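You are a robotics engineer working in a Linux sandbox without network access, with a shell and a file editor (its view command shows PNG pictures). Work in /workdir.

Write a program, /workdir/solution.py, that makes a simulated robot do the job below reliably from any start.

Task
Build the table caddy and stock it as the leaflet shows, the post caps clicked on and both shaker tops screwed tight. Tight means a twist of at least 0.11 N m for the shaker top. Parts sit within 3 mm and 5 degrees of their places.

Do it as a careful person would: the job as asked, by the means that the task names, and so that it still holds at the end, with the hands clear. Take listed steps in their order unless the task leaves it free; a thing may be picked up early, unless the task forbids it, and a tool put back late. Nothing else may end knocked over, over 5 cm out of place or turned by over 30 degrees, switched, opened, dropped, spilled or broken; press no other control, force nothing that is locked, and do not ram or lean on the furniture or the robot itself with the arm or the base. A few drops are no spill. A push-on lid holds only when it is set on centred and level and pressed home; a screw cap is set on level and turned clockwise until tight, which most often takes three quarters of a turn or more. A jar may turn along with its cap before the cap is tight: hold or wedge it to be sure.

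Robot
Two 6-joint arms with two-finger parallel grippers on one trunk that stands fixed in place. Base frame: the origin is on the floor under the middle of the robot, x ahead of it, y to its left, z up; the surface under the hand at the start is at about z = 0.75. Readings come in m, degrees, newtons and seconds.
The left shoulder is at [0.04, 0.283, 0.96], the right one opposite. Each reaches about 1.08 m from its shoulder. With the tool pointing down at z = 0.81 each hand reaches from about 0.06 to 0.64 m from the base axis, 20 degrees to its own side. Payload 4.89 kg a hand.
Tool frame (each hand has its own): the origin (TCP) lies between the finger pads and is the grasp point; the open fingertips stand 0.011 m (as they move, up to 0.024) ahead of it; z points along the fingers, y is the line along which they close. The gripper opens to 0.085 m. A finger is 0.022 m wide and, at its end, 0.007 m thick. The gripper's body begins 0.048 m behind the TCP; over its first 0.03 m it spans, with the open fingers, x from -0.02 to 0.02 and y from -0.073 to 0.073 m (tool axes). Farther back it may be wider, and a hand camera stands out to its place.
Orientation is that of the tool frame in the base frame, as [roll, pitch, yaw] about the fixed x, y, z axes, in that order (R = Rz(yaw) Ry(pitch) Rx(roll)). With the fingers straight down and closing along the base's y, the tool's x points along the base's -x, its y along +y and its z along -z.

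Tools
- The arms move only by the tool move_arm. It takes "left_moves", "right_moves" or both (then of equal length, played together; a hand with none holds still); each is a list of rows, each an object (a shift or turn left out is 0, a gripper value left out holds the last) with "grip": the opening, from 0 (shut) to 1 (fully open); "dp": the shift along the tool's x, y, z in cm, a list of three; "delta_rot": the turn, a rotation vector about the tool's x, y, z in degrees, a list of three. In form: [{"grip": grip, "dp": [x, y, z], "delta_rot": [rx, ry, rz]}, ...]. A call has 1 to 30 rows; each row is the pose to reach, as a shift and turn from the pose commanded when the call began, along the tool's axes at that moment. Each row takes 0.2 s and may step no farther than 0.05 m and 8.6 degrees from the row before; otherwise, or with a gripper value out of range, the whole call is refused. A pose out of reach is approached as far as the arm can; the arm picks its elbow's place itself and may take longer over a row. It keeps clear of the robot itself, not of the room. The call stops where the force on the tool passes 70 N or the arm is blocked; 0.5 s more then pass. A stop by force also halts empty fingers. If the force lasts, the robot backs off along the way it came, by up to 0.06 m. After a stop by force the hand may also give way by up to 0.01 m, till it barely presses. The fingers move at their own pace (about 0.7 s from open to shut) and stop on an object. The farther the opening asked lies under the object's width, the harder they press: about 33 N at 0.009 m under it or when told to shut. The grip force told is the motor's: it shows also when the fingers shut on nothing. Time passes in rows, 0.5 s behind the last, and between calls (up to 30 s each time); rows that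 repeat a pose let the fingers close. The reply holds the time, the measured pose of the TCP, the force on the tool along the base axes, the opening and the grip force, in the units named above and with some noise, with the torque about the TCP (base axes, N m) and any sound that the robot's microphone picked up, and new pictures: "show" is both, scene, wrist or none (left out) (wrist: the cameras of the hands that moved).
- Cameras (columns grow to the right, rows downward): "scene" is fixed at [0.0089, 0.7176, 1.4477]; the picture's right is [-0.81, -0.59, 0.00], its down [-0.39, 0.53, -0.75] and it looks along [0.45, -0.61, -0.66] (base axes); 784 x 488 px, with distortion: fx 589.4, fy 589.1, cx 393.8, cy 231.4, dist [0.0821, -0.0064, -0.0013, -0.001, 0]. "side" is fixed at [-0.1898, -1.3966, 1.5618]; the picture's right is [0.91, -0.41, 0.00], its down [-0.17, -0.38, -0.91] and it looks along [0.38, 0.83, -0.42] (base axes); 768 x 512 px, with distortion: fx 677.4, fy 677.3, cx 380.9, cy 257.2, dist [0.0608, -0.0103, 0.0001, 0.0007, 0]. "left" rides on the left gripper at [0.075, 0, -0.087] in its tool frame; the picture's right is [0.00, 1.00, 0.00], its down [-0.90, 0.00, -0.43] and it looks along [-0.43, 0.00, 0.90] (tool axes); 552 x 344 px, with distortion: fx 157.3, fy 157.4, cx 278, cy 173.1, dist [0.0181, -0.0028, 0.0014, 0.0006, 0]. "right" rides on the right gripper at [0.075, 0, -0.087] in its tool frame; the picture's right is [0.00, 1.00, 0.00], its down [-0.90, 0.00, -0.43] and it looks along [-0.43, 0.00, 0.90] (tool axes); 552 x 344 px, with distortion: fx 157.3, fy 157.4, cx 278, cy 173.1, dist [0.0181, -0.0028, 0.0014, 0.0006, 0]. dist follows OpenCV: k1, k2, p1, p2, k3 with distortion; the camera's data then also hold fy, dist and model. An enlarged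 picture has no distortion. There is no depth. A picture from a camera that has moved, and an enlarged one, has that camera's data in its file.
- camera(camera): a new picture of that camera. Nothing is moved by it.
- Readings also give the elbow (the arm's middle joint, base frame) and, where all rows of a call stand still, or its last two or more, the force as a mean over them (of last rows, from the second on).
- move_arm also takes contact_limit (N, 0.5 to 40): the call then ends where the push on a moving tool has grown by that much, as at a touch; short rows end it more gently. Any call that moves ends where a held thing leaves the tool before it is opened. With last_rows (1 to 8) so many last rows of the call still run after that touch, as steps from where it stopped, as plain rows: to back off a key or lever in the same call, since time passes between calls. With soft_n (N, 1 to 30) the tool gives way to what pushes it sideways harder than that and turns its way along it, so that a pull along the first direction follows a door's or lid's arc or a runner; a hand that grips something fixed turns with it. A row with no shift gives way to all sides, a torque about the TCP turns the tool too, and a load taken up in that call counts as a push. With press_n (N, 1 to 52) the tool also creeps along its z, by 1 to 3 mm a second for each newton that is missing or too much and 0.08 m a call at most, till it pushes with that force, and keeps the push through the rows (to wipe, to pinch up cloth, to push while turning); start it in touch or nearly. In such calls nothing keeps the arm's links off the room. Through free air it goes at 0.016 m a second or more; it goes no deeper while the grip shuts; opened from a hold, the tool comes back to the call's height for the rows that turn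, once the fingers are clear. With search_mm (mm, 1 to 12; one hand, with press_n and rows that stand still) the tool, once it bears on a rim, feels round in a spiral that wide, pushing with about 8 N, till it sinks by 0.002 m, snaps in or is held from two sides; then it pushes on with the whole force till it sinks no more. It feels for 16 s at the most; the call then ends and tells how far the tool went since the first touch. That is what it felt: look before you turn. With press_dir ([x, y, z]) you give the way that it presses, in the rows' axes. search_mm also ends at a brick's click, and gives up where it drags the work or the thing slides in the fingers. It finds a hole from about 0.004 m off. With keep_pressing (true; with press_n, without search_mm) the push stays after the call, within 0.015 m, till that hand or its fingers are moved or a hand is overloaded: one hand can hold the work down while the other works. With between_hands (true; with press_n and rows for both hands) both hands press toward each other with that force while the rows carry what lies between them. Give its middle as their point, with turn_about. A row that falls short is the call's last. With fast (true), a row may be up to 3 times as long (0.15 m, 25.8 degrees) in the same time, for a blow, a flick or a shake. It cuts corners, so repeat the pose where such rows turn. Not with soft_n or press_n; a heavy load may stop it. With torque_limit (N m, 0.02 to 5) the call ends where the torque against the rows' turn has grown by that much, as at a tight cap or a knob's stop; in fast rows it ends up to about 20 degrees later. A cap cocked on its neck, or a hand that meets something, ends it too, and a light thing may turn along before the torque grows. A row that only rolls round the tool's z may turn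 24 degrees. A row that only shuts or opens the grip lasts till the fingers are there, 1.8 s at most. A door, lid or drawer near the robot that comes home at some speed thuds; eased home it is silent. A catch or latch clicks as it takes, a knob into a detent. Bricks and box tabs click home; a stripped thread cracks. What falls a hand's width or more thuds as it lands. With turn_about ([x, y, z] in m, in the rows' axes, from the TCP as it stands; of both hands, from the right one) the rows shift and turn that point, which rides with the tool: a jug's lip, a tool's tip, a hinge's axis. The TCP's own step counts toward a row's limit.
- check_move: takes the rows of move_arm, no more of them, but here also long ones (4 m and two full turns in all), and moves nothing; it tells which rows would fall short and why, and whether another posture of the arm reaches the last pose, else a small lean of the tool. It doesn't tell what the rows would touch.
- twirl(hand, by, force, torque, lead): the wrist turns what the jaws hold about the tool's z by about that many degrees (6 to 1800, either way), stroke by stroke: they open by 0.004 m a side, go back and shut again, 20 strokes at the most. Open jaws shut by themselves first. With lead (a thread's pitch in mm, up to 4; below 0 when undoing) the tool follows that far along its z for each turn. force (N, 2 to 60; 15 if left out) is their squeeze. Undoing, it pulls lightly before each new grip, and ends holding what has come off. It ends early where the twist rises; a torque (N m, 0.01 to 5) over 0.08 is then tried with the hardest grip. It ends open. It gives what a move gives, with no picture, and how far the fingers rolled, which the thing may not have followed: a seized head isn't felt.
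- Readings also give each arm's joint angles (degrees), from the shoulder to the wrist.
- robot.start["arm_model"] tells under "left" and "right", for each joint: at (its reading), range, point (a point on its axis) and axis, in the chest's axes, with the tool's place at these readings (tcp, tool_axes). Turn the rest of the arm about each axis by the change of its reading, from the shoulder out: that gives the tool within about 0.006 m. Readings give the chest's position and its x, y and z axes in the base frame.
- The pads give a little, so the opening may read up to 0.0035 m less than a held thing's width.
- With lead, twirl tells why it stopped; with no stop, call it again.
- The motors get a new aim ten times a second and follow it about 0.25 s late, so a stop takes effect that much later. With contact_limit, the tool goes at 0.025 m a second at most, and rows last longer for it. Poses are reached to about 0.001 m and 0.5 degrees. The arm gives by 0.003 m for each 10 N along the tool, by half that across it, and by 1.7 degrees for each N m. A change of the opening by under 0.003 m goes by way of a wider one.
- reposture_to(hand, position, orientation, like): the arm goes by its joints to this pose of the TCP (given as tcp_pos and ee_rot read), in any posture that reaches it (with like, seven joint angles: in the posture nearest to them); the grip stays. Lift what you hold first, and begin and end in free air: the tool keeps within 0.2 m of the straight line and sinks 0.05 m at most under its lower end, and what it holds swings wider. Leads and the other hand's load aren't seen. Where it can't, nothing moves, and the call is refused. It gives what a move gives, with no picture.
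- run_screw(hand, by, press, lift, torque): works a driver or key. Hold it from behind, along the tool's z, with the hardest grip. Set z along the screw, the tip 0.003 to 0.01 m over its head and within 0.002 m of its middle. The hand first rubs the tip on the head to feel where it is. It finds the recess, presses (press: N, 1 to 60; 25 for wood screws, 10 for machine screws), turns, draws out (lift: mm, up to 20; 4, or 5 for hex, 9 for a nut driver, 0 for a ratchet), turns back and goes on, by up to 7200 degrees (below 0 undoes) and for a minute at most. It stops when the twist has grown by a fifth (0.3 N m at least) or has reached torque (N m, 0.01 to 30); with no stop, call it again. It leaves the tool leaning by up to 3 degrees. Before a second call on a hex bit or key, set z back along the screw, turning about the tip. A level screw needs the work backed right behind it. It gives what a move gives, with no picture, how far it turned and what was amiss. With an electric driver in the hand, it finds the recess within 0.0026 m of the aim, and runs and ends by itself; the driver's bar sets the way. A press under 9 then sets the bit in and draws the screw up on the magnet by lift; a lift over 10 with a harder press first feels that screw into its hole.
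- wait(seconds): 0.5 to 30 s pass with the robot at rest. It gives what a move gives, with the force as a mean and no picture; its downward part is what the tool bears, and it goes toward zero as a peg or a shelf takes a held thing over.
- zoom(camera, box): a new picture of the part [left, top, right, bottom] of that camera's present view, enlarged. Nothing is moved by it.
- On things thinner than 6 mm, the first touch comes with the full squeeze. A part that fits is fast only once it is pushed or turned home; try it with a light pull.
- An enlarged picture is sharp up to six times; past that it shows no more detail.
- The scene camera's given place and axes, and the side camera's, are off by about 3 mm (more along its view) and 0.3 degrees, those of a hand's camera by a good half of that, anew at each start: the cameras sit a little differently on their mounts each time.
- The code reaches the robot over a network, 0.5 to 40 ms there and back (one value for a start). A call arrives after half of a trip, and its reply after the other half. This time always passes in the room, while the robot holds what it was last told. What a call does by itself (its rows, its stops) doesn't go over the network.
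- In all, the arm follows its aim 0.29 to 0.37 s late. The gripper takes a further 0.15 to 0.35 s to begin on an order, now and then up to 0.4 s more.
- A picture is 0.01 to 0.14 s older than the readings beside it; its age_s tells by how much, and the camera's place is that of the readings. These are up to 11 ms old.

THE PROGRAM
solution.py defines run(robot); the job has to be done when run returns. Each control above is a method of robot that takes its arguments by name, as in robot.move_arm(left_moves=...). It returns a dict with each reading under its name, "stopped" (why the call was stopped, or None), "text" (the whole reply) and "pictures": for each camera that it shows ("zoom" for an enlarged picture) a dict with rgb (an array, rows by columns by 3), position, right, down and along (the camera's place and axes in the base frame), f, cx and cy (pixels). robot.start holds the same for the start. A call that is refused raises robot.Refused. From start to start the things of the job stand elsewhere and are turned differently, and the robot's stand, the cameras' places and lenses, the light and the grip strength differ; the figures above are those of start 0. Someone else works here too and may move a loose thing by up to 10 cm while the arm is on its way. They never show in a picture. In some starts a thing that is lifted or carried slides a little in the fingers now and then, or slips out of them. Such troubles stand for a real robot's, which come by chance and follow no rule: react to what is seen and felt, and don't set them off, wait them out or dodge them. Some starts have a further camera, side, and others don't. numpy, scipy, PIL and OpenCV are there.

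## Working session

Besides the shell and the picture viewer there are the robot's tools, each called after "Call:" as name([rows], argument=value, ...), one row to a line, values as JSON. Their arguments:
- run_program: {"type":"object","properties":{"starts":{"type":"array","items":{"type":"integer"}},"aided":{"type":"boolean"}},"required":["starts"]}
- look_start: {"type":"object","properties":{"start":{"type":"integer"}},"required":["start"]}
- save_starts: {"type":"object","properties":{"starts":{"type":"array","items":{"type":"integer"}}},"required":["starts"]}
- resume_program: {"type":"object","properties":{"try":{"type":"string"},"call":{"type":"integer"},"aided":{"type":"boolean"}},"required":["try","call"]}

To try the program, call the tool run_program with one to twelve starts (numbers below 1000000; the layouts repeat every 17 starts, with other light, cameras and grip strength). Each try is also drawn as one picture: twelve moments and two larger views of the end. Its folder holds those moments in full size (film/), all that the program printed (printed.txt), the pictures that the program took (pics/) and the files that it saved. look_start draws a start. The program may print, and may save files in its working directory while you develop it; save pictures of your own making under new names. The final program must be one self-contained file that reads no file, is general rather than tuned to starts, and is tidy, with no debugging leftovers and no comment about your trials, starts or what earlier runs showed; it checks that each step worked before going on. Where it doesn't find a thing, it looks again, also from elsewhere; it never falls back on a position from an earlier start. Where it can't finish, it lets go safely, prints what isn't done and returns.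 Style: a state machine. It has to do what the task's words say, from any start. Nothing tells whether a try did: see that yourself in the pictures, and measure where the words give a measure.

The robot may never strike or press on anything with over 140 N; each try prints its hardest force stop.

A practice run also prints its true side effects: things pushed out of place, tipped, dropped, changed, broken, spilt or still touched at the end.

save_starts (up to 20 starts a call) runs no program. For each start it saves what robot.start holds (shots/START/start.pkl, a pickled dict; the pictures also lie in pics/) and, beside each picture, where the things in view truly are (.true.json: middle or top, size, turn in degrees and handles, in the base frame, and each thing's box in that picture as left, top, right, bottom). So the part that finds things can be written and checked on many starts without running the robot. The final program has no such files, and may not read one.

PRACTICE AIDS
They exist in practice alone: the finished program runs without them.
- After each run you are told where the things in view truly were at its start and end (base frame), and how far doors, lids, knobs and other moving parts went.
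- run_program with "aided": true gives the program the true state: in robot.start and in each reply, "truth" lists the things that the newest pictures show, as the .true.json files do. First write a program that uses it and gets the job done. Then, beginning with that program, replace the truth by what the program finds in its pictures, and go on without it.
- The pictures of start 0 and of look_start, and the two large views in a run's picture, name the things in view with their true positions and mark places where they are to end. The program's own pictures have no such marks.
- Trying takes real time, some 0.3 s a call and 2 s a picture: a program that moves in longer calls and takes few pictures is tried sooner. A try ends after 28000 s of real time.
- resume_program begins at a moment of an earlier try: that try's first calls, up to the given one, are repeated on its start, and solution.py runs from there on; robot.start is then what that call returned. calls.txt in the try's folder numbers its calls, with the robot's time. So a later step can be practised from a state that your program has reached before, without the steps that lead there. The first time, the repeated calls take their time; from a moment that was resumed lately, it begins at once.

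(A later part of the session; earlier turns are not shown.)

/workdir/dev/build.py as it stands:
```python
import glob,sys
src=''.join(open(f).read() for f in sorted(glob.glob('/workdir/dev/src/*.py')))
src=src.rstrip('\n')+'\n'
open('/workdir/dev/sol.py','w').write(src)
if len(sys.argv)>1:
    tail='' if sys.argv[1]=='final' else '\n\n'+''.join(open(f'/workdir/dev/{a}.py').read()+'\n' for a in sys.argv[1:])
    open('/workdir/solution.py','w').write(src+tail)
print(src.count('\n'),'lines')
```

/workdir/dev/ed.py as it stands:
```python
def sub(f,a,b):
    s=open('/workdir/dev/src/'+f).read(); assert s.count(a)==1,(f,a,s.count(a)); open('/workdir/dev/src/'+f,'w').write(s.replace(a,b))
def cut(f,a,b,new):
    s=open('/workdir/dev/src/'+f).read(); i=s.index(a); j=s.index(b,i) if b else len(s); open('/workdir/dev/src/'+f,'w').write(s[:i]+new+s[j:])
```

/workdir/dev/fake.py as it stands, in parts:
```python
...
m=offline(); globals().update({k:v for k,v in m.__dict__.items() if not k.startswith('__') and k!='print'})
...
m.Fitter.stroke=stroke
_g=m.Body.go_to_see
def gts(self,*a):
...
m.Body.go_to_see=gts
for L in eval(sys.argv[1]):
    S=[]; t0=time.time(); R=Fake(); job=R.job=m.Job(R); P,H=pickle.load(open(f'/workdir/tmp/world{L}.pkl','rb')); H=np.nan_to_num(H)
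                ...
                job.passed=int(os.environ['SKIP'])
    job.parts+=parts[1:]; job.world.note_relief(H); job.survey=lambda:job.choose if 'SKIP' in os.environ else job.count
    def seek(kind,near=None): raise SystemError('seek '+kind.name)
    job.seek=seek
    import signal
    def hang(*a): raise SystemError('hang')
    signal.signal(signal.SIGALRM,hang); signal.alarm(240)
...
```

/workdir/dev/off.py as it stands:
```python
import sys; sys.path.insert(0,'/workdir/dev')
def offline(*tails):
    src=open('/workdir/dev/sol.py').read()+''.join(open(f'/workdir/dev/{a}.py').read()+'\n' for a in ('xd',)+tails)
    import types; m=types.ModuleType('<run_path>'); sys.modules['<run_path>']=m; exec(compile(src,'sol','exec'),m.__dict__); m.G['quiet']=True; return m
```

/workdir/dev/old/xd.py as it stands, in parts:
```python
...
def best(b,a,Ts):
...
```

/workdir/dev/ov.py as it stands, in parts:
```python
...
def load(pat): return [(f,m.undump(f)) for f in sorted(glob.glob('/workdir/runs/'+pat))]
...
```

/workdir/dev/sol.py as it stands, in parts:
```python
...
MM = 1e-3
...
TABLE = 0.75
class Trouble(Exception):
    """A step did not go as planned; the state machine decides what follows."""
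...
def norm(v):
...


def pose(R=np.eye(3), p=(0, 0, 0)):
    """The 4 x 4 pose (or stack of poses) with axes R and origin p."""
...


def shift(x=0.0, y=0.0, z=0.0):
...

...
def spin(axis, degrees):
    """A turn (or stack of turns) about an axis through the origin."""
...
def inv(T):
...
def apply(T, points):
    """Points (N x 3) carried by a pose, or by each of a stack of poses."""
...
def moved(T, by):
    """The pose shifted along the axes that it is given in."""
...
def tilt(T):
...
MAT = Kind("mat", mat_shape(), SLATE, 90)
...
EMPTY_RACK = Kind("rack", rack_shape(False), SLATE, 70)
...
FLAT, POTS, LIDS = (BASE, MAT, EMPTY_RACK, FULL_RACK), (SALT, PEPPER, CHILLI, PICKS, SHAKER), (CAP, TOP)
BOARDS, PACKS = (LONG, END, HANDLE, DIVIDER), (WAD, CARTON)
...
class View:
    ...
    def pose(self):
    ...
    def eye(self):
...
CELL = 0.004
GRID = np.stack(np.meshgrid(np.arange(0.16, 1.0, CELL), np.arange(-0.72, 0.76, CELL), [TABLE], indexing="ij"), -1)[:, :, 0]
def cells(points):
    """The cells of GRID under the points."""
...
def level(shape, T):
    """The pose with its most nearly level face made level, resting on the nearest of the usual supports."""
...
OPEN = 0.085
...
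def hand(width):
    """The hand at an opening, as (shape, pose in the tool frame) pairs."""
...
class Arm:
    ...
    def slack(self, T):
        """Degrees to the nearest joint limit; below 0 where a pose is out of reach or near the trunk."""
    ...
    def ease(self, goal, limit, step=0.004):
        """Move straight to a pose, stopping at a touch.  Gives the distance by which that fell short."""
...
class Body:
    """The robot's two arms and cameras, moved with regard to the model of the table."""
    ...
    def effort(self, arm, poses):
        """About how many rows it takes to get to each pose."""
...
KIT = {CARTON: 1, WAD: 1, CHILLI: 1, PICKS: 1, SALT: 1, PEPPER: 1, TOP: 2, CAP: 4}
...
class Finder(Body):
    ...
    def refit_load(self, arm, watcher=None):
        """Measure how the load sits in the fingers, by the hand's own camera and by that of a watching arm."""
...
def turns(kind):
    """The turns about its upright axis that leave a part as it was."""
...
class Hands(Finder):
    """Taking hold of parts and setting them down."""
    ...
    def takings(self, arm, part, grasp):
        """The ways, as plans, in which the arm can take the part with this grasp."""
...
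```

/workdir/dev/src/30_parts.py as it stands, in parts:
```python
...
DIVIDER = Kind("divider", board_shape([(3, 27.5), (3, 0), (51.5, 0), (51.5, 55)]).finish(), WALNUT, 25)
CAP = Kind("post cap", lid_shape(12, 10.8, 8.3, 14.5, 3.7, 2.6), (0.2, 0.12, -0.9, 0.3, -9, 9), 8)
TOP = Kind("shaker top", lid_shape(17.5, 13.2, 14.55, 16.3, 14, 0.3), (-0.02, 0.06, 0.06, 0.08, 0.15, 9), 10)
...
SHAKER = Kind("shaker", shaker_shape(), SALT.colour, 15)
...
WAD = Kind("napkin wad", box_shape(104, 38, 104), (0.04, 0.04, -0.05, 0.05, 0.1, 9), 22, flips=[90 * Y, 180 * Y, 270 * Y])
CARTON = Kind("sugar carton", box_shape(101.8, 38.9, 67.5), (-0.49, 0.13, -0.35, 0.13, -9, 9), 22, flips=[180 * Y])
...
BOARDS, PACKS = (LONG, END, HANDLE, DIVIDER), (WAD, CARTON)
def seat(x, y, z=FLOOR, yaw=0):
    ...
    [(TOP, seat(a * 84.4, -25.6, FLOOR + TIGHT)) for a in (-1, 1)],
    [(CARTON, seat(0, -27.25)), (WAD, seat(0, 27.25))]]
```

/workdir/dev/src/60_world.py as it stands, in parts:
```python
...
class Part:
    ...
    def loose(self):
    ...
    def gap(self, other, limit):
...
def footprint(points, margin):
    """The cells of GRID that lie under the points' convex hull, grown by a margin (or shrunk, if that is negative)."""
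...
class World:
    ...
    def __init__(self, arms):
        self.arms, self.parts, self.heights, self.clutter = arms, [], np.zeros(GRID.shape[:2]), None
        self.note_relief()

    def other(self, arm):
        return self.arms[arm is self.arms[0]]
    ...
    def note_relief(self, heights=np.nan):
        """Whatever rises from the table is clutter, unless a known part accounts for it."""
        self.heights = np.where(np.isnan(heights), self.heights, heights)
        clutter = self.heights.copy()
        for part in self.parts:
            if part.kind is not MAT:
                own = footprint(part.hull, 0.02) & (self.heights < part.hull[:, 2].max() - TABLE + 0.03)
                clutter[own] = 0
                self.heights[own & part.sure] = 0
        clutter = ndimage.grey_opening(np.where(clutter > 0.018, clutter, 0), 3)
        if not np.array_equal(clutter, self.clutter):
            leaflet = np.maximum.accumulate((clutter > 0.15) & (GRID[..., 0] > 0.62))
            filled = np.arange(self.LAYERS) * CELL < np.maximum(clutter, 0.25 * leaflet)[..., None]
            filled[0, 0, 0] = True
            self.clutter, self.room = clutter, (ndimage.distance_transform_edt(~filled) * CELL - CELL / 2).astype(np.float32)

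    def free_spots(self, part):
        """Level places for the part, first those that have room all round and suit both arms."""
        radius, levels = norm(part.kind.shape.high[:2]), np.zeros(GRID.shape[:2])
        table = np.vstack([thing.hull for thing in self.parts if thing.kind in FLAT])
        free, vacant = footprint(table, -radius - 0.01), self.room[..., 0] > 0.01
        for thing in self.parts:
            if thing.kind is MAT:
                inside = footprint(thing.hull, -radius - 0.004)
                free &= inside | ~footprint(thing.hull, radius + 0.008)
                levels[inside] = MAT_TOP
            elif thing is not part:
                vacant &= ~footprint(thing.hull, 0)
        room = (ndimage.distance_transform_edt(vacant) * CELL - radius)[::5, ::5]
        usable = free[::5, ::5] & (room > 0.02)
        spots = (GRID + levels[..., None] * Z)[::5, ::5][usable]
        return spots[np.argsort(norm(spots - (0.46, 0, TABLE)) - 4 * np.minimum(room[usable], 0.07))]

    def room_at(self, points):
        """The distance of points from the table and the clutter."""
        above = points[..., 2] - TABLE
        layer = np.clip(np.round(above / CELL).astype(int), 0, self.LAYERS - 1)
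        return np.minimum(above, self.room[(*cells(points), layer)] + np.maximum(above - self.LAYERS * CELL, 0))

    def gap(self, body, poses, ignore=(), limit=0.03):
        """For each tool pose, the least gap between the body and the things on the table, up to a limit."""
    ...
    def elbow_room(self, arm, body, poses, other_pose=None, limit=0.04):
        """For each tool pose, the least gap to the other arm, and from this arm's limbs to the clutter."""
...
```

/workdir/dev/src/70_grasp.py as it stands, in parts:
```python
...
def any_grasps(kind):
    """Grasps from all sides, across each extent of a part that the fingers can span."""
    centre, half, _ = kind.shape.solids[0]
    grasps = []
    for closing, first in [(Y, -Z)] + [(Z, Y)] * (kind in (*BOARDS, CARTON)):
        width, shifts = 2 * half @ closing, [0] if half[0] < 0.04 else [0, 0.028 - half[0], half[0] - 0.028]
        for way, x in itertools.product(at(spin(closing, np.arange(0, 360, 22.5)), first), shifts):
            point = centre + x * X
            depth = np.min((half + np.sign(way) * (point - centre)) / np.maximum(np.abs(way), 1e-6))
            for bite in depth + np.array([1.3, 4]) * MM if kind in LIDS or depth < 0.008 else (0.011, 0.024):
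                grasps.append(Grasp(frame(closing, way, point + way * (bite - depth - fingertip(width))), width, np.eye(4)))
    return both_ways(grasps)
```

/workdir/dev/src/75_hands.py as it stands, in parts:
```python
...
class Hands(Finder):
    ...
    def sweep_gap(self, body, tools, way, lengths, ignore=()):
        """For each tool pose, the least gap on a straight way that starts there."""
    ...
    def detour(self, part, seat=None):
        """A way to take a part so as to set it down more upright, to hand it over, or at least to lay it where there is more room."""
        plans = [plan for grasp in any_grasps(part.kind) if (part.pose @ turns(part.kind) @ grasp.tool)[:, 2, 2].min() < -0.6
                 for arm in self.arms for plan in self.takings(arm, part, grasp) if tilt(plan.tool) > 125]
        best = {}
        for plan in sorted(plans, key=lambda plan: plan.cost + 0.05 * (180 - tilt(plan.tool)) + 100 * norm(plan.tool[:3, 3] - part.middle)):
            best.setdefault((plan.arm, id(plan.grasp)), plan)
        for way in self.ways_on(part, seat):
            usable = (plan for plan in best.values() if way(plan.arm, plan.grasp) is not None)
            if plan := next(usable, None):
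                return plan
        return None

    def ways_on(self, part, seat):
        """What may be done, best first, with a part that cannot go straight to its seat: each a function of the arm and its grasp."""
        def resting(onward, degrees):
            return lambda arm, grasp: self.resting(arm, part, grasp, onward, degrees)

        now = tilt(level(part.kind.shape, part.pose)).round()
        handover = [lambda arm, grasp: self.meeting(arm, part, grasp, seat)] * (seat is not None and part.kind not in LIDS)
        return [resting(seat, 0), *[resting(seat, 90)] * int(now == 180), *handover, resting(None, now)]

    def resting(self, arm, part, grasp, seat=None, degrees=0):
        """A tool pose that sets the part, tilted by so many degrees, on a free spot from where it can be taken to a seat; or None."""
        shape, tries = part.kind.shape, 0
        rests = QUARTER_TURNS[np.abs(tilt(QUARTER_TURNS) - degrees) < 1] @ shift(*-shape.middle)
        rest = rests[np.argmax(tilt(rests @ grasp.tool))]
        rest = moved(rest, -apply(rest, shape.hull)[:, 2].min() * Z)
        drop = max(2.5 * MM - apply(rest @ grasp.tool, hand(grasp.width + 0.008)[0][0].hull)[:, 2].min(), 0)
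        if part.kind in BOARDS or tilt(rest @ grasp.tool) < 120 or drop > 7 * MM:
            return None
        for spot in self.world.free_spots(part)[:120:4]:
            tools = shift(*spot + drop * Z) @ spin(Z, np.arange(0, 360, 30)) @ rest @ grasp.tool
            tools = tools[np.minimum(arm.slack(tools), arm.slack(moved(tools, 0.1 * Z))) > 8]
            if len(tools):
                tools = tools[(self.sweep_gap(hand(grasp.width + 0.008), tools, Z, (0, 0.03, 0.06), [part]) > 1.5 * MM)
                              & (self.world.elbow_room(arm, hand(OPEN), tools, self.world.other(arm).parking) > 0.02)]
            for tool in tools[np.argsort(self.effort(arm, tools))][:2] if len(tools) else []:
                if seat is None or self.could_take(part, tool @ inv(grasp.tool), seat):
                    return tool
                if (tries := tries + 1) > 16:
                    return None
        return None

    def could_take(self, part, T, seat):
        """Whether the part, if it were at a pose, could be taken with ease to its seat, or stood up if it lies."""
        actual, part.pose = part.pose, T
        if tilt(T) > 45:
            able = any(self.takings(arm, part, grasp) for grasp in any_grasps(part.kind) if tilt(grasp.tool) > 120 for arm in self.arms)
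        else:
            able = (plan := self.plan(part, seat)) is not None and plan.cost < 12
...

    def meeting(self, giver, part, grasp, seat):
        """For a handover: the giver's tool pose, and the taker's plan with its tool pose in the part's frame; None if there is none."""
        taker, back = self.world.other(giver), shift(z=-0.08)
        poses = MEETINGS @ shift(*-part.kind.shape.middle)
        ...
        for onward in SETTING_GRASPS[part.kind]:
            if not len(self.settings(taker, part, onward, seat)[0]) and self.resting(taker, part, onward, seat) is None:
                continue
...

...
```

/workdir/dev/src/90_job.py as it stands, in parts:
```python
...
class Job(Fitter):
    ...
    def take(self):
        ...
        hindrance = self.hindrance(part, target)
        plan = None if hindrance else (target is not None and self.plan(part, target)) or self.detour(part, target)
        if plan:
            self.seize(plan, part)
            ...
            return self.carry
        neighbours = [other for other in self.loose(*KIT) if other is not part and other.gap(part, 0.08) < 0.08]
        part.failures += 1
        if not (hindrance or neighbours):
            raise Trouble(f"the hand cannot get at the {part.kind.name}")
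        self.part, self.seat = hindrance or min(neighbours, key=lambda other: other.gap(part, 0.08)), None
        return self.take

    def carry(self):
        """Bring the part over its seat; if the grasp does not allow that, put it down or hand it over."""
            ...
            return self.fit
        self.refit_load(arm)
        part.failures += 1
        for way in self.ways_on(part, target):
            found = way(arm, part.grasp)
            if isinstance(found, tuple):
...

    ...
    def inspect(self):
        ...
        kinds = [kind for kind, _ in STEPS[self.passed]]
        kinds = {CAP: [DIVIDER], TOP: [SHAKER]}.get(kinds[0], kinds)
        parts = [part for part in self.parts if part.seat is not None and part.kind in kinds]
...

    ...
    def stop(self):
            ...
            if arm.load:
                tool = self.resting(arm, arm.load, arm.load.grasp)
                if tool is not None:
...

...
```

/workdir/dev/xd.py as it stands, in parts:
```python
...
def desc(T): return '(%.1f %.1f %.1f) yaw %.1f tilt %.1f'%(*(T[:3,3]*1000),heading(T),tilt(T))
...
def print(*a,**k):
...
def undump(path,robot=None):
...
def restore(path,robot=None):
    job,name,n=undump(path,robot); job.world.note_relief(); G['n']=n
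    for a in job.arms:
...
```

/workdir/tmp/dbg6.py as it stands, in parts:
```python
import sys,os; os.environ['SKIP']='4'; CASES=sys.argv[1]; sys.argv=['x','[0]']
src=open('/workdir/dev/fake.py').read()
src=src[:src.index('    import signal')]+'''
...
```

```bash
cd /workdir; grep -A60 -m1 "chil" tmp/fa.txt | cut -c1-170 | head -48; grep -A40 -m1 "seize sugar" tmp/fb.txt | cut -c1-170 | head -50
```

```text
== 4 take 6s real 18 cpu 17 chilli pot
 > seize chilli pot right cost 1.6 open 55 tool (512.0 -196.2 820.7) yaw -100.7 tilt 180.0 grasp (0.0 0.0 62.9) yaw 180.0 tilt 180.0
== 11 carry 20s real 20 cpu 19 chilli pot
== 15 choose 30s real 21 cpu 19 chilli pot
== 15 take 30s real 21 cpu 19 post cap
 > seize post cap right cost 2.6 open 38 tool (574.2 8.3 780.6) yaw -3.3 tilt 180.0 grasp (0.0 0.0 30.7) yaw 180.0 tilt 180.0
== 22 carry 43s real 21 cpu 20 post cap
== 24 fit 49s real 22 cpu 20 post cap
!! sound 30 heard: snap
== 33 choose 60s real 22 cpu 20 post cap
== 33 take 60s real 22 cpu 20 post cap
 > seize post cap right cost 2.6 open 38 tool (280.2 15.4 780.6) yaw -14.3 tilt 180.0 grasp (0.0 0.0 30.7) yaw 180.0 tilt 180.0
== 40 carry 73s real 23 cpu 21 post cap
== 41 fit 77s real 23 cpu 21 post cap
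!! sound 47 heard: snap
== 50 choose 88s real 23 cpu 22 post cap
== 50 take 88s real 23 cpu 22 post cap
 > seize post cap right cost 2.6 open 38 tool (385.0 -30.0 788.6) yaw -86.6 tilt 180.0 grasp (0.0 0.0 30.7) yaw 180.0 tilt 180.0
== 57 carry 102s real 24 cpu 22 post cap
== 58 fit 104s real 24 cpu 23 post cap
!! sound 64 heard: snap
== 67 choose 115s real 25 cpu 23 post cap
== 67 take 115s real 25 cpu 23 post cap
== 67 take 115s real 30 cpu 27 chilli pot
 > seize chilli pot right cost 1.4 open 55 tool (440.0 -80.0 818.2) yaw -30.0 tilt 180.0 grasp (0.0 0.0 62.9) yaw 180.0 tilt 180.0
== 74 carry 129s real 39 cpu 30 chilli pot
== 78 choose 135s real 40 cpu 30 chilli pot
== 78 take 135s real 40 cpu 30 post cap
== 78 take 135s real 49 cpu 34 napkin wad
== 78 take 135s real 65 cpu 45 post cap
== 78 take 135s real 71 cpu 49 napkin wad
== 78 take 135s real 84 cpu 59 post cap
== 78 take 135s real 88 cpu 63 napkin wad
== 78 take 135s real 102 cpu 74 post cap
== 78 take 135s real 107 cpu 77 napkin wad
== 78 take 135s real 121 cpu 88 post cap
== 78 take 135s real 127 cpu 92 napkin wad
== 78 take 135s real 144 cpu 103 post cap
Trouble: the post cap has been tried too often.
== 78 recover 135s real 144 cpu 103 post cap
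== 82 stop 138s real 144 cpu 103 post cap
Not done: a post cap is not fitted; a salt pot is not fitted; a chilli pot is not fitted; a pepper pot is not fitted; a toothpick pot is not fitted; a shaker top is not f
16 chil:r2 post:r3 post:r3 post:r3 chil:r1 | 144s sim, 27 zooms, 144 cpu
== 85 choose 0s real 145 cpu 105 
== 85 take 0s real 145 cpu 105 post cap
 > seize post cap right cost 2.6 open 38 tool (471.2 -173.8 788.6) yaw 135.4 tilt 180.0 grasp (0.0 0.0 30.7) yaw 180.0 tilt 180.0
== 92 carry 11s real 146 cpu 105 post cap
== 94 fit 18s real 147 cpu 106 post cap
 > seize sugar carton right cost 1.8 open 53 tool (451.3 -153.6 828.0) yaw 90.1 tilt 135.0 grasp (59.3 0.0 70.1) yaw 180.0 tilt 135.0
== 53 carry 103s real 12 cpu 11 sugar carton
== 57 choose 109s real 13 cpu 11 sugar carton
== 57 take 109s real 13 cpu 11 napkin wad
 > seize napkin wad right cost 4.8 open 52 tool (524.4 -154.2 862.2) yaw 89.6 tilt 169.5 grasp (60.1 0.0 104.3) yaw 180.0 tilt 169.5
== 64 carry 122s real 13 cpu 12 napkin wad
== 65 fit 126s real 14 cpu 13 napkin wad
== 77 choose 146s real 14 cpu 13 napkin wad
== 77 take 146s real 14 cpu 13 sugar carton
9 shak:r4 arc120 shak:l4 arc120 suga:r2 napk:r5 | 150s sim, 33 zooms, 241 cpu
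== 79 choose 0s real 243 cpu 199 
== 79 take 0s real 243 cpu 199 shaker top
 > seize shaker top right cost 3.9 open 49 tool (483.2 -7.5 779.5) yaw 131.5 tilt 180.0 grasp (0.0 0.0 29.6) yaw 180.0 tilt 180.0
== 86 carry 13s real 244 cpu 199 shaker top
== 89 fit 24s real 244 cpu 200 shaker top
== 91 screw 26s real 244 cpu 200 shaker top
== 101 choose 41s real 244 cpu 200 shaker top
== 101 take 41s real 244 cpu 200 shaker top
 > seize shaker top right cost 3.5 open 49 tool (532.4 -96.5 787.5) yaw -57.0 tilt 180.0 grasp (0.0 0.0 29.6) yaw 180.0 tilt 180.0
== 108 carry 54s real 245 cpu 201 shaker top
== 109 fit 58s real 245 cpu 201 shaker top
== 111 screw 60s real 245 cpu 201 shaker top
== 121 choose 76s real 246 cpu 201 shaker top
== 121 inspect 76s real 246 cpu 201 
== 123 choose 82s real 246 cpu 201 
== 123 take 82s real 246 cpu 201 sugar carton
 > seize sugar carton right cost 2.4 open 53 tool (602.9 -85.6 828.0) yaw -90.1 tilt 135.0 grasp (59.3 0.0 70.1) yaw 180.0 tilt 135.0
== 131 carry 100s real 252 cpu 206 sugar carton
 > seize sugar carton left cost 0.0 open 53 tool (429.4 -94.2 1152.7) yaw 177.8 tilt 93.5 grasp (59.0 0.0 78.1) yaw 180.0 tilt 171.2
== 140 carry 123s real 253 cpu 207 sugar carton
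== 141 fit 128s real 253 cpu 208 sugar carton
== 153 choose 150s real 254 cpu 208 sugar carton
== 153 take 150s real 254 cpu 208 napkin wad
 > seize napkin wad right cost 4.8 open 52 tool (674.9 -85.1 862.2) yaw -88.5 tilt 169.5 grasp (60.1 0.0 104.3) yaw 180.0 tilt 169.5
== 160 carry 163s real 254 cpu 209 napkin wad
== 162 fit 170s real 256 cpu 210 napkin wad
== 174 choose 191s real 256 cpu 210 napkin wad
== 174 inspect 191s real 256 cpu 210 
== 176 choose 196s real 256 cpu 211 
== 176 stop 196s real 256 cpu 211 
The caddy is built and stocked.
```

```bash
cd /workdir; python3 - <<'E'
import sys; sys.path.insert(0,'dev')
from ed import *
f='75_hands.py'
cut(f,'    def ways_on(self','    def could_take(','''    def ways_on(self, part, seat):
        """What may be done, best first, with a part that cannot go straight to its seat: each a function of the arm and its grasp."""
        lying = level(part.kind.shape, part.pose)
        yield self.resting(part, np.eye(4), seat)
        if tilt(lying) > 135:
            yield self.resting(part, spin(X, 90), seat)
        if seat is not None and part.kind not in LIDS:
            yield lambda arm, grasp: self.meeting(arm, part, grasp, seat)
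        yield self.resting(part, lying)

    def resting(self, part, attitude, seat=None):
        """A function that gives, for an arm and its grasp, the tool pose that sets the part on a free spot in this attitude, or None.

        With a seat, the spot is one from which the part can be taken on with ease."""
        shape, spots = part.kind.shape, [] if part.kind in BOARDS else self.world.free_spots(part)
        rest = pose(attitude[:3, :3]) @ shift(*-shape.middle)
        rests = spin(Z, np.arange(0, 360, 30)) @ moved(rest, -apply(rest, shape.hull)[:, 2].min() * Z)
        handy = functools.cache(lambda k, j: seat is None or self.could_take(part, moved(rests[j], spots[k]), seat))

        def way(arm, grasp):
            tools = rests @ max(turns(part.kind) @ grasp.tool, key=lambda T: tilt(rest @ T).round())
            body = hand(grasp.width + 0.008)
            drop = max(2.5 * MM - apply(tools[0], body[0][0].hull)[:, 2].min(), 0)
            for k, spot in enumerate(spots if tilt(tools[0]) > 120 and drop < 7 * MM else []):
                there = moved(tools, spot + drop * Z)
                usable = np.minimum(arm.slack(there), arm.slack(moved(there, 0.1 * Z))) > 8
                if usable.any():
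                    usable[usable] = ((self.sweep_gap(body, there[usable], Z, (0, 0.03, 0.06), [part]) > 1.5 * MM)
                                      & (self.world.elbow_room(arm, hand(OPEN), there[usable], self.world.other(arm).parking) > 0.02))
                for j in sorted(np.flatnonzero(usable), key=self.effort(arm, there).__getitem__)[:4]:
                    if handy(k, j):
                        return there[j]
            return None

        return way

''')
sub(f,'self.resting(taker, part, onward, seat) is None:','standing(taker, onward) is None:')
sub(f,'''taker, back = self.world.other(giver), shift(z=-0.08)''','''taker, back, standing = self.world.other(giver), shift(z=-0.08), self.resting(part, np.eye(4))''')
sub(f,"for plan in best.values() if","for plan in list(best.values())[:40] if")
sub(f,'''    def could_take(''','''    def blocker(self, part, seat):
        """The loose part that stands most in the hand's way to this one; None if moving those about would not help."""
        others = [other for other in self.loose(*KIT) if other is not part and other.gap(part, 0.15) < 0.15]
        self.parts[:] = [other for other in self.parts if other not in others]
        plan = others and self.approach(part, seat)
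        self.parts += others
        if not plan:
            return None
        way = plan.tool @ pose(p=np.outer(np.arange(0, -0.1, -0.02), Z))
        return min(others, key=lambda other: min(other.kind.shape.gap(shape, inv(other.pose) @ way, 0.1).min() for shape, _ in hand(plan.opening)))

    def approach(self, part, seat):
        """A way to take a part, straight to its seat if it has one and that can be done; None if there is none."""
        return (seat is not None and self.plan(part, seat)) or self.detour(part, seat)

    def could_take(''')
f='90_job.py'
sub(f,"plan = None if hindrance else (target is not None and self.plan(part, target)) or self.detour(part, target)\n        if plan:","if not hindrance and (plan := self.approach(part, target)):")
cut(f,"        neighbours = [other","    def carry(",'''        part.failures += 1
        if not (hindrance := hindrance or self.blocker(part, target)):
            raise Trouble(f"the hand cannot get at the {part.kind.name}")
        self.part, self.seat = hindrance, None
        return self.take

''')
sub(f,"tool = self.resting(arm, arm.load, arm.load.grasp)","tool = self.resting(arm.load, level(arm.load.kind.shape, arm.load.pose))(arm, arm.load.grasp)")
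f='60_world.py'
cut(f,"    def free_spots(","        for thing in self.parts:\n            if thing.kind is MAT",'''    def free_spots(self, part):
        """Some level places for the part, first those that have room all round and suit both arms."""
        radius, levels = norm(part.kind.shape.high[:2]), np.zeros(GRID.shape[:2])
        free, vacant = footprint(GRID[self.table], -radius - 0.01), self.room[..., 0] > 0.01
''')
cut(f,"        room = (ndimage.distance_transform_edt(vacant)","    def room_at(",'''        room = ndimage.distance_transform_edt(vacant) * CELL - radius
        usable, chosen = free & (room > 0.012), []
        spots = (GRID + levels[..., None] * Z)[usable]
        spots = spots[np.argsort(norm(spots - (0.46, 0, TABLE)) - 4 * np.minimum(room[usable], 0.07))]
        while len(spots) and len(chosen) < 8:
            chosen.append(spots[0])
            spots = spots[norm(spots - spots[0]) > 0.06]
        return chosen

''')
sub(f,"        self.note_relief()\n\n    def other","        self.table = np.zeros(GRID.shape[:2], bool)\n        self.note_relief()\n\n    def other")
sub(f,'''"""Whatever rises from the table is clutter, unless a known part accounts for it."""''','''"""Whatever rises from the table is clutter, unless a known part accounts for it.  Where things stand, there is table."""''')
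sub(f,'''        for part in self.parts:
            if part.kind is not MAT:
''','''        for part in self.parts:
            if part.sure or part.kind in (MAT, EMPTY_RACK):
                self.table[cells(part.middle + 0.5 * (part.hull - part.middle))] = True
            if part.kind is not MAT:
''')
sub(f,"            filled[0, 0, 0] = True\n","            filled[0, 0, 0] = True\n            self.table |= (clutter > 0) & (np.abs(GRID[..., 0] - 0.68) < 0.12)\n")
s=open('dev/xd.py').read()
s=s.replace("job,name,n=undump(path,robot); job.world.note_relief()","job,name,n=undump(path,robot); job.world.__dict__.setdefault('table',np.zeros(GRID.shape[:2],bool)); job.world.note_relief()")
open('dev/xd.py','w').write(s)
s=open('dev/fake.py').read()
s=s.replace("job.parts+=parts[1:]; job.world.note_relief(H);","job.parts+=parts[1:]; job.world.note_relief(H)\n    if 'SKIP' in os.environ:\n        for p in parts: p.sure=True\n        job.world.note_relief()\n   ")
open('dev/fake.py','w').write(s)
E
python3 dev/build.py; (SKIP=4 timeout 500 python3 dev/fake.py "[16,14]" v > tmp/fa.txt 2>&1 & SKIP=5 timeout 500 python3 dev/fake.py "[9,13]" v > tmp/fb.txt 2>&1 ; wait); grep -E "^[0-9]|Trouble|Not done|Error" tmp/fa.txt tmp/fb.txt | cut -c1-330
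```

```text
2173 lines
tmp/fa.txt:Trouble: the post cap has been tried too often.
tmp/fa.txt:Not done: a post cap is not fitted; a salt pot is not fitted; a chilli pot is not fitted; a pepper pot is not fitted; a toothpick pot is not fitted; a shaker top is not fitted; a shaker top is not fitted; a sugar carton is not fitted; a napkin wad is not fitted.
tmp/fa.txt:16 napk:l1 post:r3 post:r3 post:r3 napk:r1 napk:r1 napk:r1 napk:r1 napk:r1 napk:r1 | 219s sim, 35 zooms, 146 cpu
tmp/fa.txt:14 post:l3 post:r4 post:l3 post:r4 salt:r4 chil:l6 pepp:r4 toot:r4 shak:r4 arc120 shak:r4 arc120 suga:r5 napk:r5 | 409s sim, 74 zooms, 24 cpu
tmp/fb.txt:    def hang(*a): raise SystemError('hang')
tmp/fb.txt:SystemError: hang
tmp/fb.txt:9 salt:r4 chil:r4 pepp:r4 toot:r4 shak:r4 arc120 shak:l4 arc120 suga:r2 napk:r5 suga:r1 suga:l0 suga:r0 suga:l0 suga:r0 suga:l0 suga:r0 suga:l0 suga:r0 suga:l0 suga:r0 suga:l0 suga:r0 suga:l0 suga:r0 suga:l0 suga:r0 suga:l0 suga:r0 suga:l0 suga:r0 suga:l0 suga:r0 suga:l0 suga:r0 suga:l0 suga:r0 suga:l0 suga:r0 suga:l0
tmp/fb.txt:    def hang(*a): raise SystemError('hang')
tmp/fb.txt:SystemError: hang
tmp/fb.txt:13 chil:r1 salt:l4 pepp:r4 toot:r4 chil:l4 shak:r4 arc120 shak:r4 arc120 suga:r2 napk:r5 suga:r1 suga:l0 suga:r0 suga:l0 suga:r0 suga:l0 suga:r0 suga:l0 suga:r0 suga:l0 suga:r0 suga:l0 suga:r0 suga:l0 suga:r0 suga:l0 suga:r0 suga:l0 suga:r0 suga:l0 suga:r0 suga:l0 suga:r0 suga:l0 suga:r0 suga:l0 suga:r0 suga:l0 suga:r
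```

```bash
cd /workdir; python3 - <<'E'
import sys; sys.path.insert(0,'dev')
from ed import *
sub('30_parts.py','[(CARTON, seat(0, -27.25)), (WAD, seat(0, 27.25))]]','[(CARTON, seat(0, -27.25))],\n    [(WAD, seat(0, 27.25))]]')
f='90_job.py'
sub(f,'{CAP: [DIVIDER], TOP: [SHAKER]}','{CAP: [DIVIDER], TOP: [SHAKER], WAD: PACKS}')
sub(f,'''        self.refit_load(arm)
        part.failures += 1
        for way in self.ways_on(part, target):
''','''        self.refit_load(arm)
        part.failures += 1
        for way in self.ways_on(part, target) if part.failures <= self.MOST_FAILURES else []:
''')
E
python3 dev/build.py; cat > tmp/dbg8.py <<'E'
import sys; sys.argv=['x',sys.argv[1]]
src=open('/workdir/dev/fake.py').read()
hook='''
_d=m.Hands.blocker; N=[0]
def blocker(self,part,seat):
    w=self.world
    others = [other for other in self.loose(*KIT) if other is not part and other.gap(part, 0.15) < 0.15]
    self.parts[:] = [other for other in self.parts if other not in others]
    plan = others and self.approach(part, seat)
    self.parts += others
    way = plan.tool @ pose(p=np.outer(np.arange(0, -0.1, -0.02), Z))
    print('BL',desc(part.pose),desc(plan.tool),plan.arm.name,[(o.kind.name,(o.middle*1e3).round(),round(1e3*min(o.kind.shape.gap(shape, inv(o.pose) @ way, 0.1).min() for shape, _ in hand(plan.opening)))) for o in others])
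    print('BL takings',len(self.takings(plan.arm,part,plan.grasp)),'spots',[(s*1e3).round() for s in w.free_spots(part)])
    img=np.dstack([np.clip(w.heights*1500,0,255),np.clip(w.clutter*1500,0,255),footprint(GRID[w.table],0)*70]).astype(np.uint8)
    for o in w.parts:
        if o.kind is not MAT: img[footprint(o.hull,0)&~footprint(o.hull,-.006)]=(255,255,255) if o is not part else (0,0,255)
    cv2.imwrite('/workdir/tmp/a.png',cv2.resize(img[::-1,::-1],None,fx=3,fy=3,interpolation=0))
    N[0]+=1
    if N[0]>2: raise SystemError
    return _d(self,part,seat)
m.Hands.blocker=blocker
'''
exec(src.replace('for L in eval(',hook+'for L in eval('))
E
SKIP=4 timeout 280 python3 tmp/dbg8.py "[16]" 2>&1 | grep ^BL | cut -c1-700
```

```text
2174 lines
BL (455.0 -4.5 764.5) yaw 0.0 tilt 180.0 (455.0 -13.2 780.2) yaw 90.0 tilt 157.5 left [('napkin wad', array([516., -98., 810.]), -11), ('salt pot', array([ 399., -160.,  797.]), 53), ('pepper pot', array([343.,  37., 789.]), 46), ('post cap', array([574.,   8., 757.]), 69), ('post cap', array([385., -30., 765.]), 20)]
BL takings 0 spots [array([440., -76., 758.]), array([320., -96., 758.]), array([600., -68., 750.]), array([380., -88., 758.]), array([592., 100., 750.]), array([ 428., -268.,  758.]), array([588., 160., 750.]), array([ 580., -128.,  750.])]
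BL (455.0 -4.5 764.5) yaw 0.0 tilt 180.0 (455.0 -13.2 780.2) yaw 90.0 tilt 157.5 right [('napkin wad', array([480., -92., 807.]), -20), ('salt pot', array([ 399., -160.,  797.]), 53), ('pepper pot', array([343.,  37., 789.]), 46)]
BL takings 0 spots [array([372., -60., 758.]), array([580., -56., 750.]), array([316., -84., 758.]), array([600.,   8., 750.]), array([ 564., -116.,  750.]), array([592.,  68., 750.]), array([ 428., -268.,  758.]), array([420., -96., 758.])]
BL (455.0 -4.5 764.5) yaw 0.0 tilt 180.0 (455.0 -13.2 780.2) yaw 90.0 tilt 157.5 right [('napkin wad', array([480., -92., 807.]), -20), ('salt pot', array([ 399., -160.,  797.]), 53), ('pepper pot', array([343.,  37., 789.]), 46)]
BL takings 0 spots [array([372., -60., 758.]), array([580., -56., 750.]), array([316., -84., 758.]), array([600.,   8., 750.]), array([ 564., -116.,  750.]), array([592.,  68., 750.]), array([ 428., -268.,  758.]), array([420., -96., 758.])]
```

View /workdir/tmp/a.png

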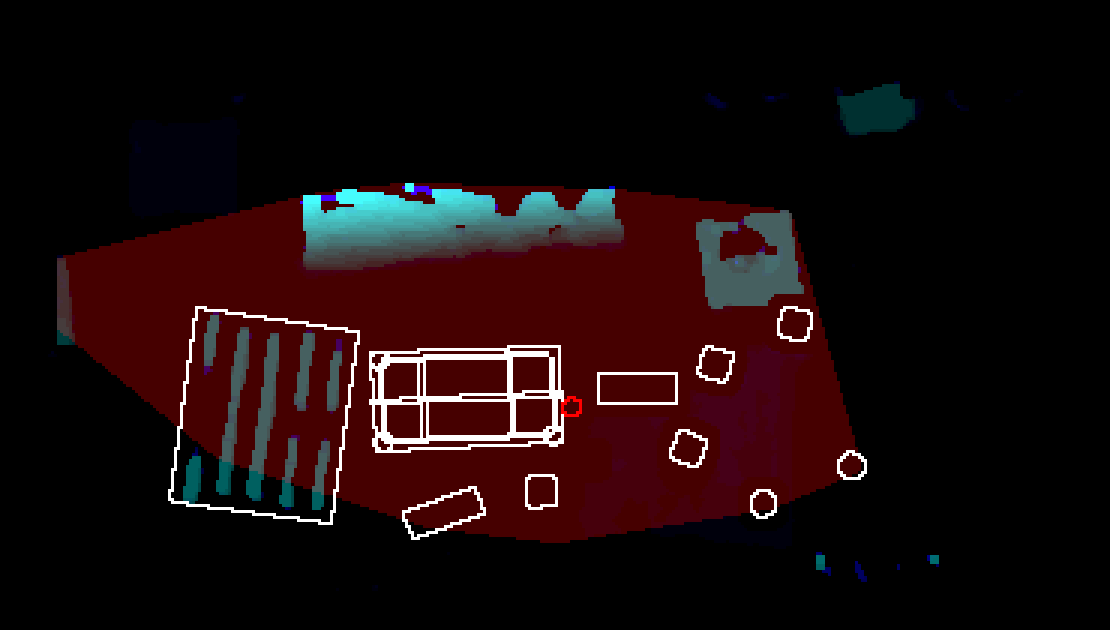

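```bash
cd /workdir; python3 - <<'E'
import sys; sys.path.insert(0,'dev')
from ed import *
f='60_world.py'
sub(f,"self.table[cells(part.middle + 0.5 * (part.hull - part.middle))] = True","self.table[cells(part.hull)] = True")
sub(f,"        self.table = np.zeros(GRID.shape[:2], bool)\n","        self.table, self.wanted = np.zeros(GRID.shape[:2], bool), None\n")
sub(f,'''first those that have room all round and suit both arms."""''','''first those that have room all round, suit both arms and are far from a wanted part."""''')
sub(f,'''        spots = spots[np.argsort(norm(spots - (0.46, 0, TABLE)) - 4 * np.minimum(room[usable], 0.07))]
''','''        costs = norm(spots - (0.46, 0, TABLE)) - 4 * np.minimum(room[usable], 0.07)
        if self.wanted not in (None, part):
            costs -= 6 * np.minimum(norm(spots - self.wanted.middle), radius + 0.13)
        spots = spots[np.argsort(costs)]
''')
sub('90_job.py',"self.part, self.seat = hindrance, None","self.part, self.seat, self.world.wanted = hindrance, None, part")
s=open('dev/xd.py').read()
s=s.replace("job.world.note_relief(); G","job.world.__dict__.setdefault('wanted',None); job.world.note_relief(); G")
open('dev/xd.py','w').write(s)
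E
python3 dev/build.py; (SKIP=4 timeout 500 python3 dev/fake.py "[16]" v > tmp/fa.txt 2>&1 & SKIP=5 timeout 500 python3 dev/fake.py "[9,13]" v > tmp/fb.txt 2>&1 ; wait); grep -E "^[0-9]|Trouble|Not done|Error" tmp/fa.txt tmp/fb.txt | cut -c1-330
```

```text
2177 lines
tmp/fa.txt:Trouble: the post cap cannot be brought to its place.
tmp/fa.txt:Not done: a post cap is not fitted; a salt pot is not fitted; a chilli pot is not fitted; a pepper pot is not fitted; a toothpick pot is not fitted; a shaker top is not fitted; a shaker top is not fitted; a sugar carton is not fitted; a napkin wad is not fitted.
tmp/fa.txt:16 napk:l1 post:r3 post:r3 post:r3 post:r2 post:r1 post:r1 post:r1 post:r1 post:r1 | 224s sim, 33 zooms, 53 cpu
tmp/fb.txt:9 salt:r4 chil:r4 pepp:r4 toot:r4 shak:r4 arc120 shak:l4 arc120 suga:r2 suga:r5 napk:r5 | 334s sim, 68 zooms, 25 cpu
tmp/fb.txt:13 chil:r1 salt:l4 pepp:r4 toot:r4 chil:l4 shak:r4 arc120 shak:r4 arc120 suga:r2 suga:r5 napk:r5 | 345s sim, 74 zooms, 24 cpu
```

```bash
cd /workdir; grep -B1 -A3 "seize post" tmp/fa.txt | tail -36 | grep seize| cut -c1-200; cat > tmp/dbg9.py <<'E'
import sys; sys.argv=['x',sys.argv[1]]
src=open('/workdir/dev/fake.py').read()
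hook='''
_d=m.Hands.could_take
def ct(self,part,T,seat):
    r=_d(self,part,T,seat); print('CT',desc(T),r); return r
m.Hands.could_take=ct
_p=m.Hands.put_down
def pd(self,arm,tool):
    print('CT put',arm.load.kind.name,desc(tool),desc(tool@arm.load.held)); _p(self,arm,tool)
m.Hands.put_down=pd
'''
exec(src.replace('for L in eval(',hook+'for L in eval('))
E
SKIP=4 timeout 280 python3 tmp/dbg9.py "[16]" 2>&1 | grep ^CT | cut -c1-200 | uniq | head -50
```

```text
 > seize post cap right cost 2.8 open 38 tool (574.2 8.3 780.6) yaw -48.3 tilt 180.0 grasp (0.0 0.0 30.7) yaw 180.0 tilt 180.0
 > seize post cap right cost 2.8 open 38 tool (385.0 -30.0 788.6) yaw -71.6 tilt 180.0 grasp (0.0 0.0 30.7) yaw 180.0 tilt 180.0
 > seize post cap right cost 2.3 open 38 tool (455.0 -13.2 780.2) yaw -90.0 tilt 157.5 grasp (8.7 0.0 -15.7) yaw 0.0 tilt 22.5
 > seize post cap right cost 1.3 open 38 tool (480.0 -80.0 784.6) yaw -120.0 tilt 180.0 grasp (0.0 0.0 -14.8) yaw 0.0 tilt 0.0
 > seize post cap right cost 1.3 open 38 tool (480.0 -80.0 784.6) yaw -120.0 tilt 180.0 grasp (0.0 0.0 -14.8) yaw 0.0 tilt 0.0
 > seize post cap right cost 1.3 open 38 tool (480.0 -80.0 784.6) yaw -120.0 tilt 180.0 grasp (0.0 0.0 -14.8) yaw 0.0 tilt 0.0
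 > seize post cap right cost 1.3 open 38 tool (480.0 -80.0 784.6) yaw -120.0 tilt 180.0 grasp (0.0 0.0 -14.8) yaw 0.0 tilt 0.0
 > seize post cap right cost 1.3 open 38 tool (480.0 -80.0 784.6) yaw -120.0 tilt 180.0 grasp (0.0 0.0 -14.8) yaw 0.0 tilt 0.0
CT put napkin wad (604.0 -104.0 852.8) yaw 90.0 tilt 180.0 (604.0 -104.0 749.9) yaw -90.0 tilt 0.0
CT put post cap (475.6 -87.6 788.0) yaw -120.0 tilt 157.5 (480.0 -80.0 772.3) yaw -120.0 tilt 180.0
CT put post cap (480.0 -80.0 787.1) yaw -120.0 tilt 180.0 (480.0 -80.0 772.3) yaw -120.0 tilt 180.0
```

```bash
cd /workdir; python3 - <<'E'
import sys; sys.path.insert(0,'dev')
from ed import *
sub('70_grasp.py',"depth + np.array([1.3, 4]) * MM if","depth + np.array([1.3 - 2.5 * max(way[2], 0), 4]) * MM if")
s=open('dev/fake.py').read()
s=s.replace("_g=m.Body.go_to_see","""_pd=m.Hands.put_down
def put_down(self,arm,tool):
    p=arm.load; _pd(self,arm,tool); p.pose=level(p.kind.shape,moved(p.pose,-.001*Z))
m.Hands.put_down=put_down
_g=m.Body.go_to_see""")
open('dev/fake.py','w').write(s)
E
python3 dev/build.py; (SKIP=4 timeout 500 python3 dev/fake.py "[16,10]" v > tmp/fa.txt 2>&1 & timeout 500 python3 dev/fake.py "[2,6,3]" v > tmp/fb.txt 2>&1 ; wait); grep -E "^[0-9]|Trouble|Not done|Error" tmp/fa.txt tmp/fb.txt | cut -c1-330
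```

```text
2177 lines
tmp/fa.txt:Trouble: the post cap cannot be brought to its place.
tmp/fa.txt:Not done: a post cap is not fitted; a salt pot is not fitted; a chilli pot is not fitted; a pepper pot is not fitted; a toothpick pot is not fitted; a shaker top is not fitted; a shaker top is not fitted; a sugar carton is not fitted; a napkin wad is not fitted.
tmp/fa.txt:16 napk:l1 post:r3 post:r3 post:r3 post:r3 post:r1 post:r1 post:r1 post:r1 post:r1 | 226s sim, 33 zooms, 48 cpu
tmp/fa.txt:Trouble: the shaker top cannot be brought to its place.
tmp/fa.txt:Not done: a shaker top is not fitted; a sugar carton is not fitted; a napkin wad is not fitted.
tmp/fa.txt:10 post:r3 post:r3 post:r3 post:r4 salt:r4 chil:r4 pepp:r4 toot:r4 shak:r2 shak:r4 arc120 shak:l1 shak:l1 shak:l1 shak:l1 shak:l1 shak:l1 | 431s sim, 70 zooms, 39 cpu
tmp/fb.txt:2 long:l3 long:l4 end:l3 end:l3 hand:l3 divi:l3 divi:l3 post:l3 post:r4 post:l3 post:r3 pepp:l4 salt:l6 chil:l6 toot:r4 shak:l4 arc120 shak:r4 arc120 suga:r5 napk:r5 | 811s sim, 169 zooms, 36 cpu
tmp/fb.txt:6 long:l3 long:l4 end:l3 end:l3 hand:l3 divi:l4 divi:l3 post:r3 post:r3 post:r3 post:r3 salt:r4 chil:r4 pepp:r4 toot:r4 shak:r4 arc120 shak:r4 arc120 suga:r5 napk:r5 | 830s sim, 169 zooms, 30 cpu
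tmp/fb.txt:3 long:l3 long:l4 end:l3 end:l3 hand:l3 divi:l3 divi:l3 post:r3 post:l3 post:r3 post:r3 salt:r4 chil:r4 pepp:r4 toot:r4 shak:r4 arc120 shak:r5 arc120 suga:r5 napk:r5 | 827s sim, 169 zooms, 41 cpu
```

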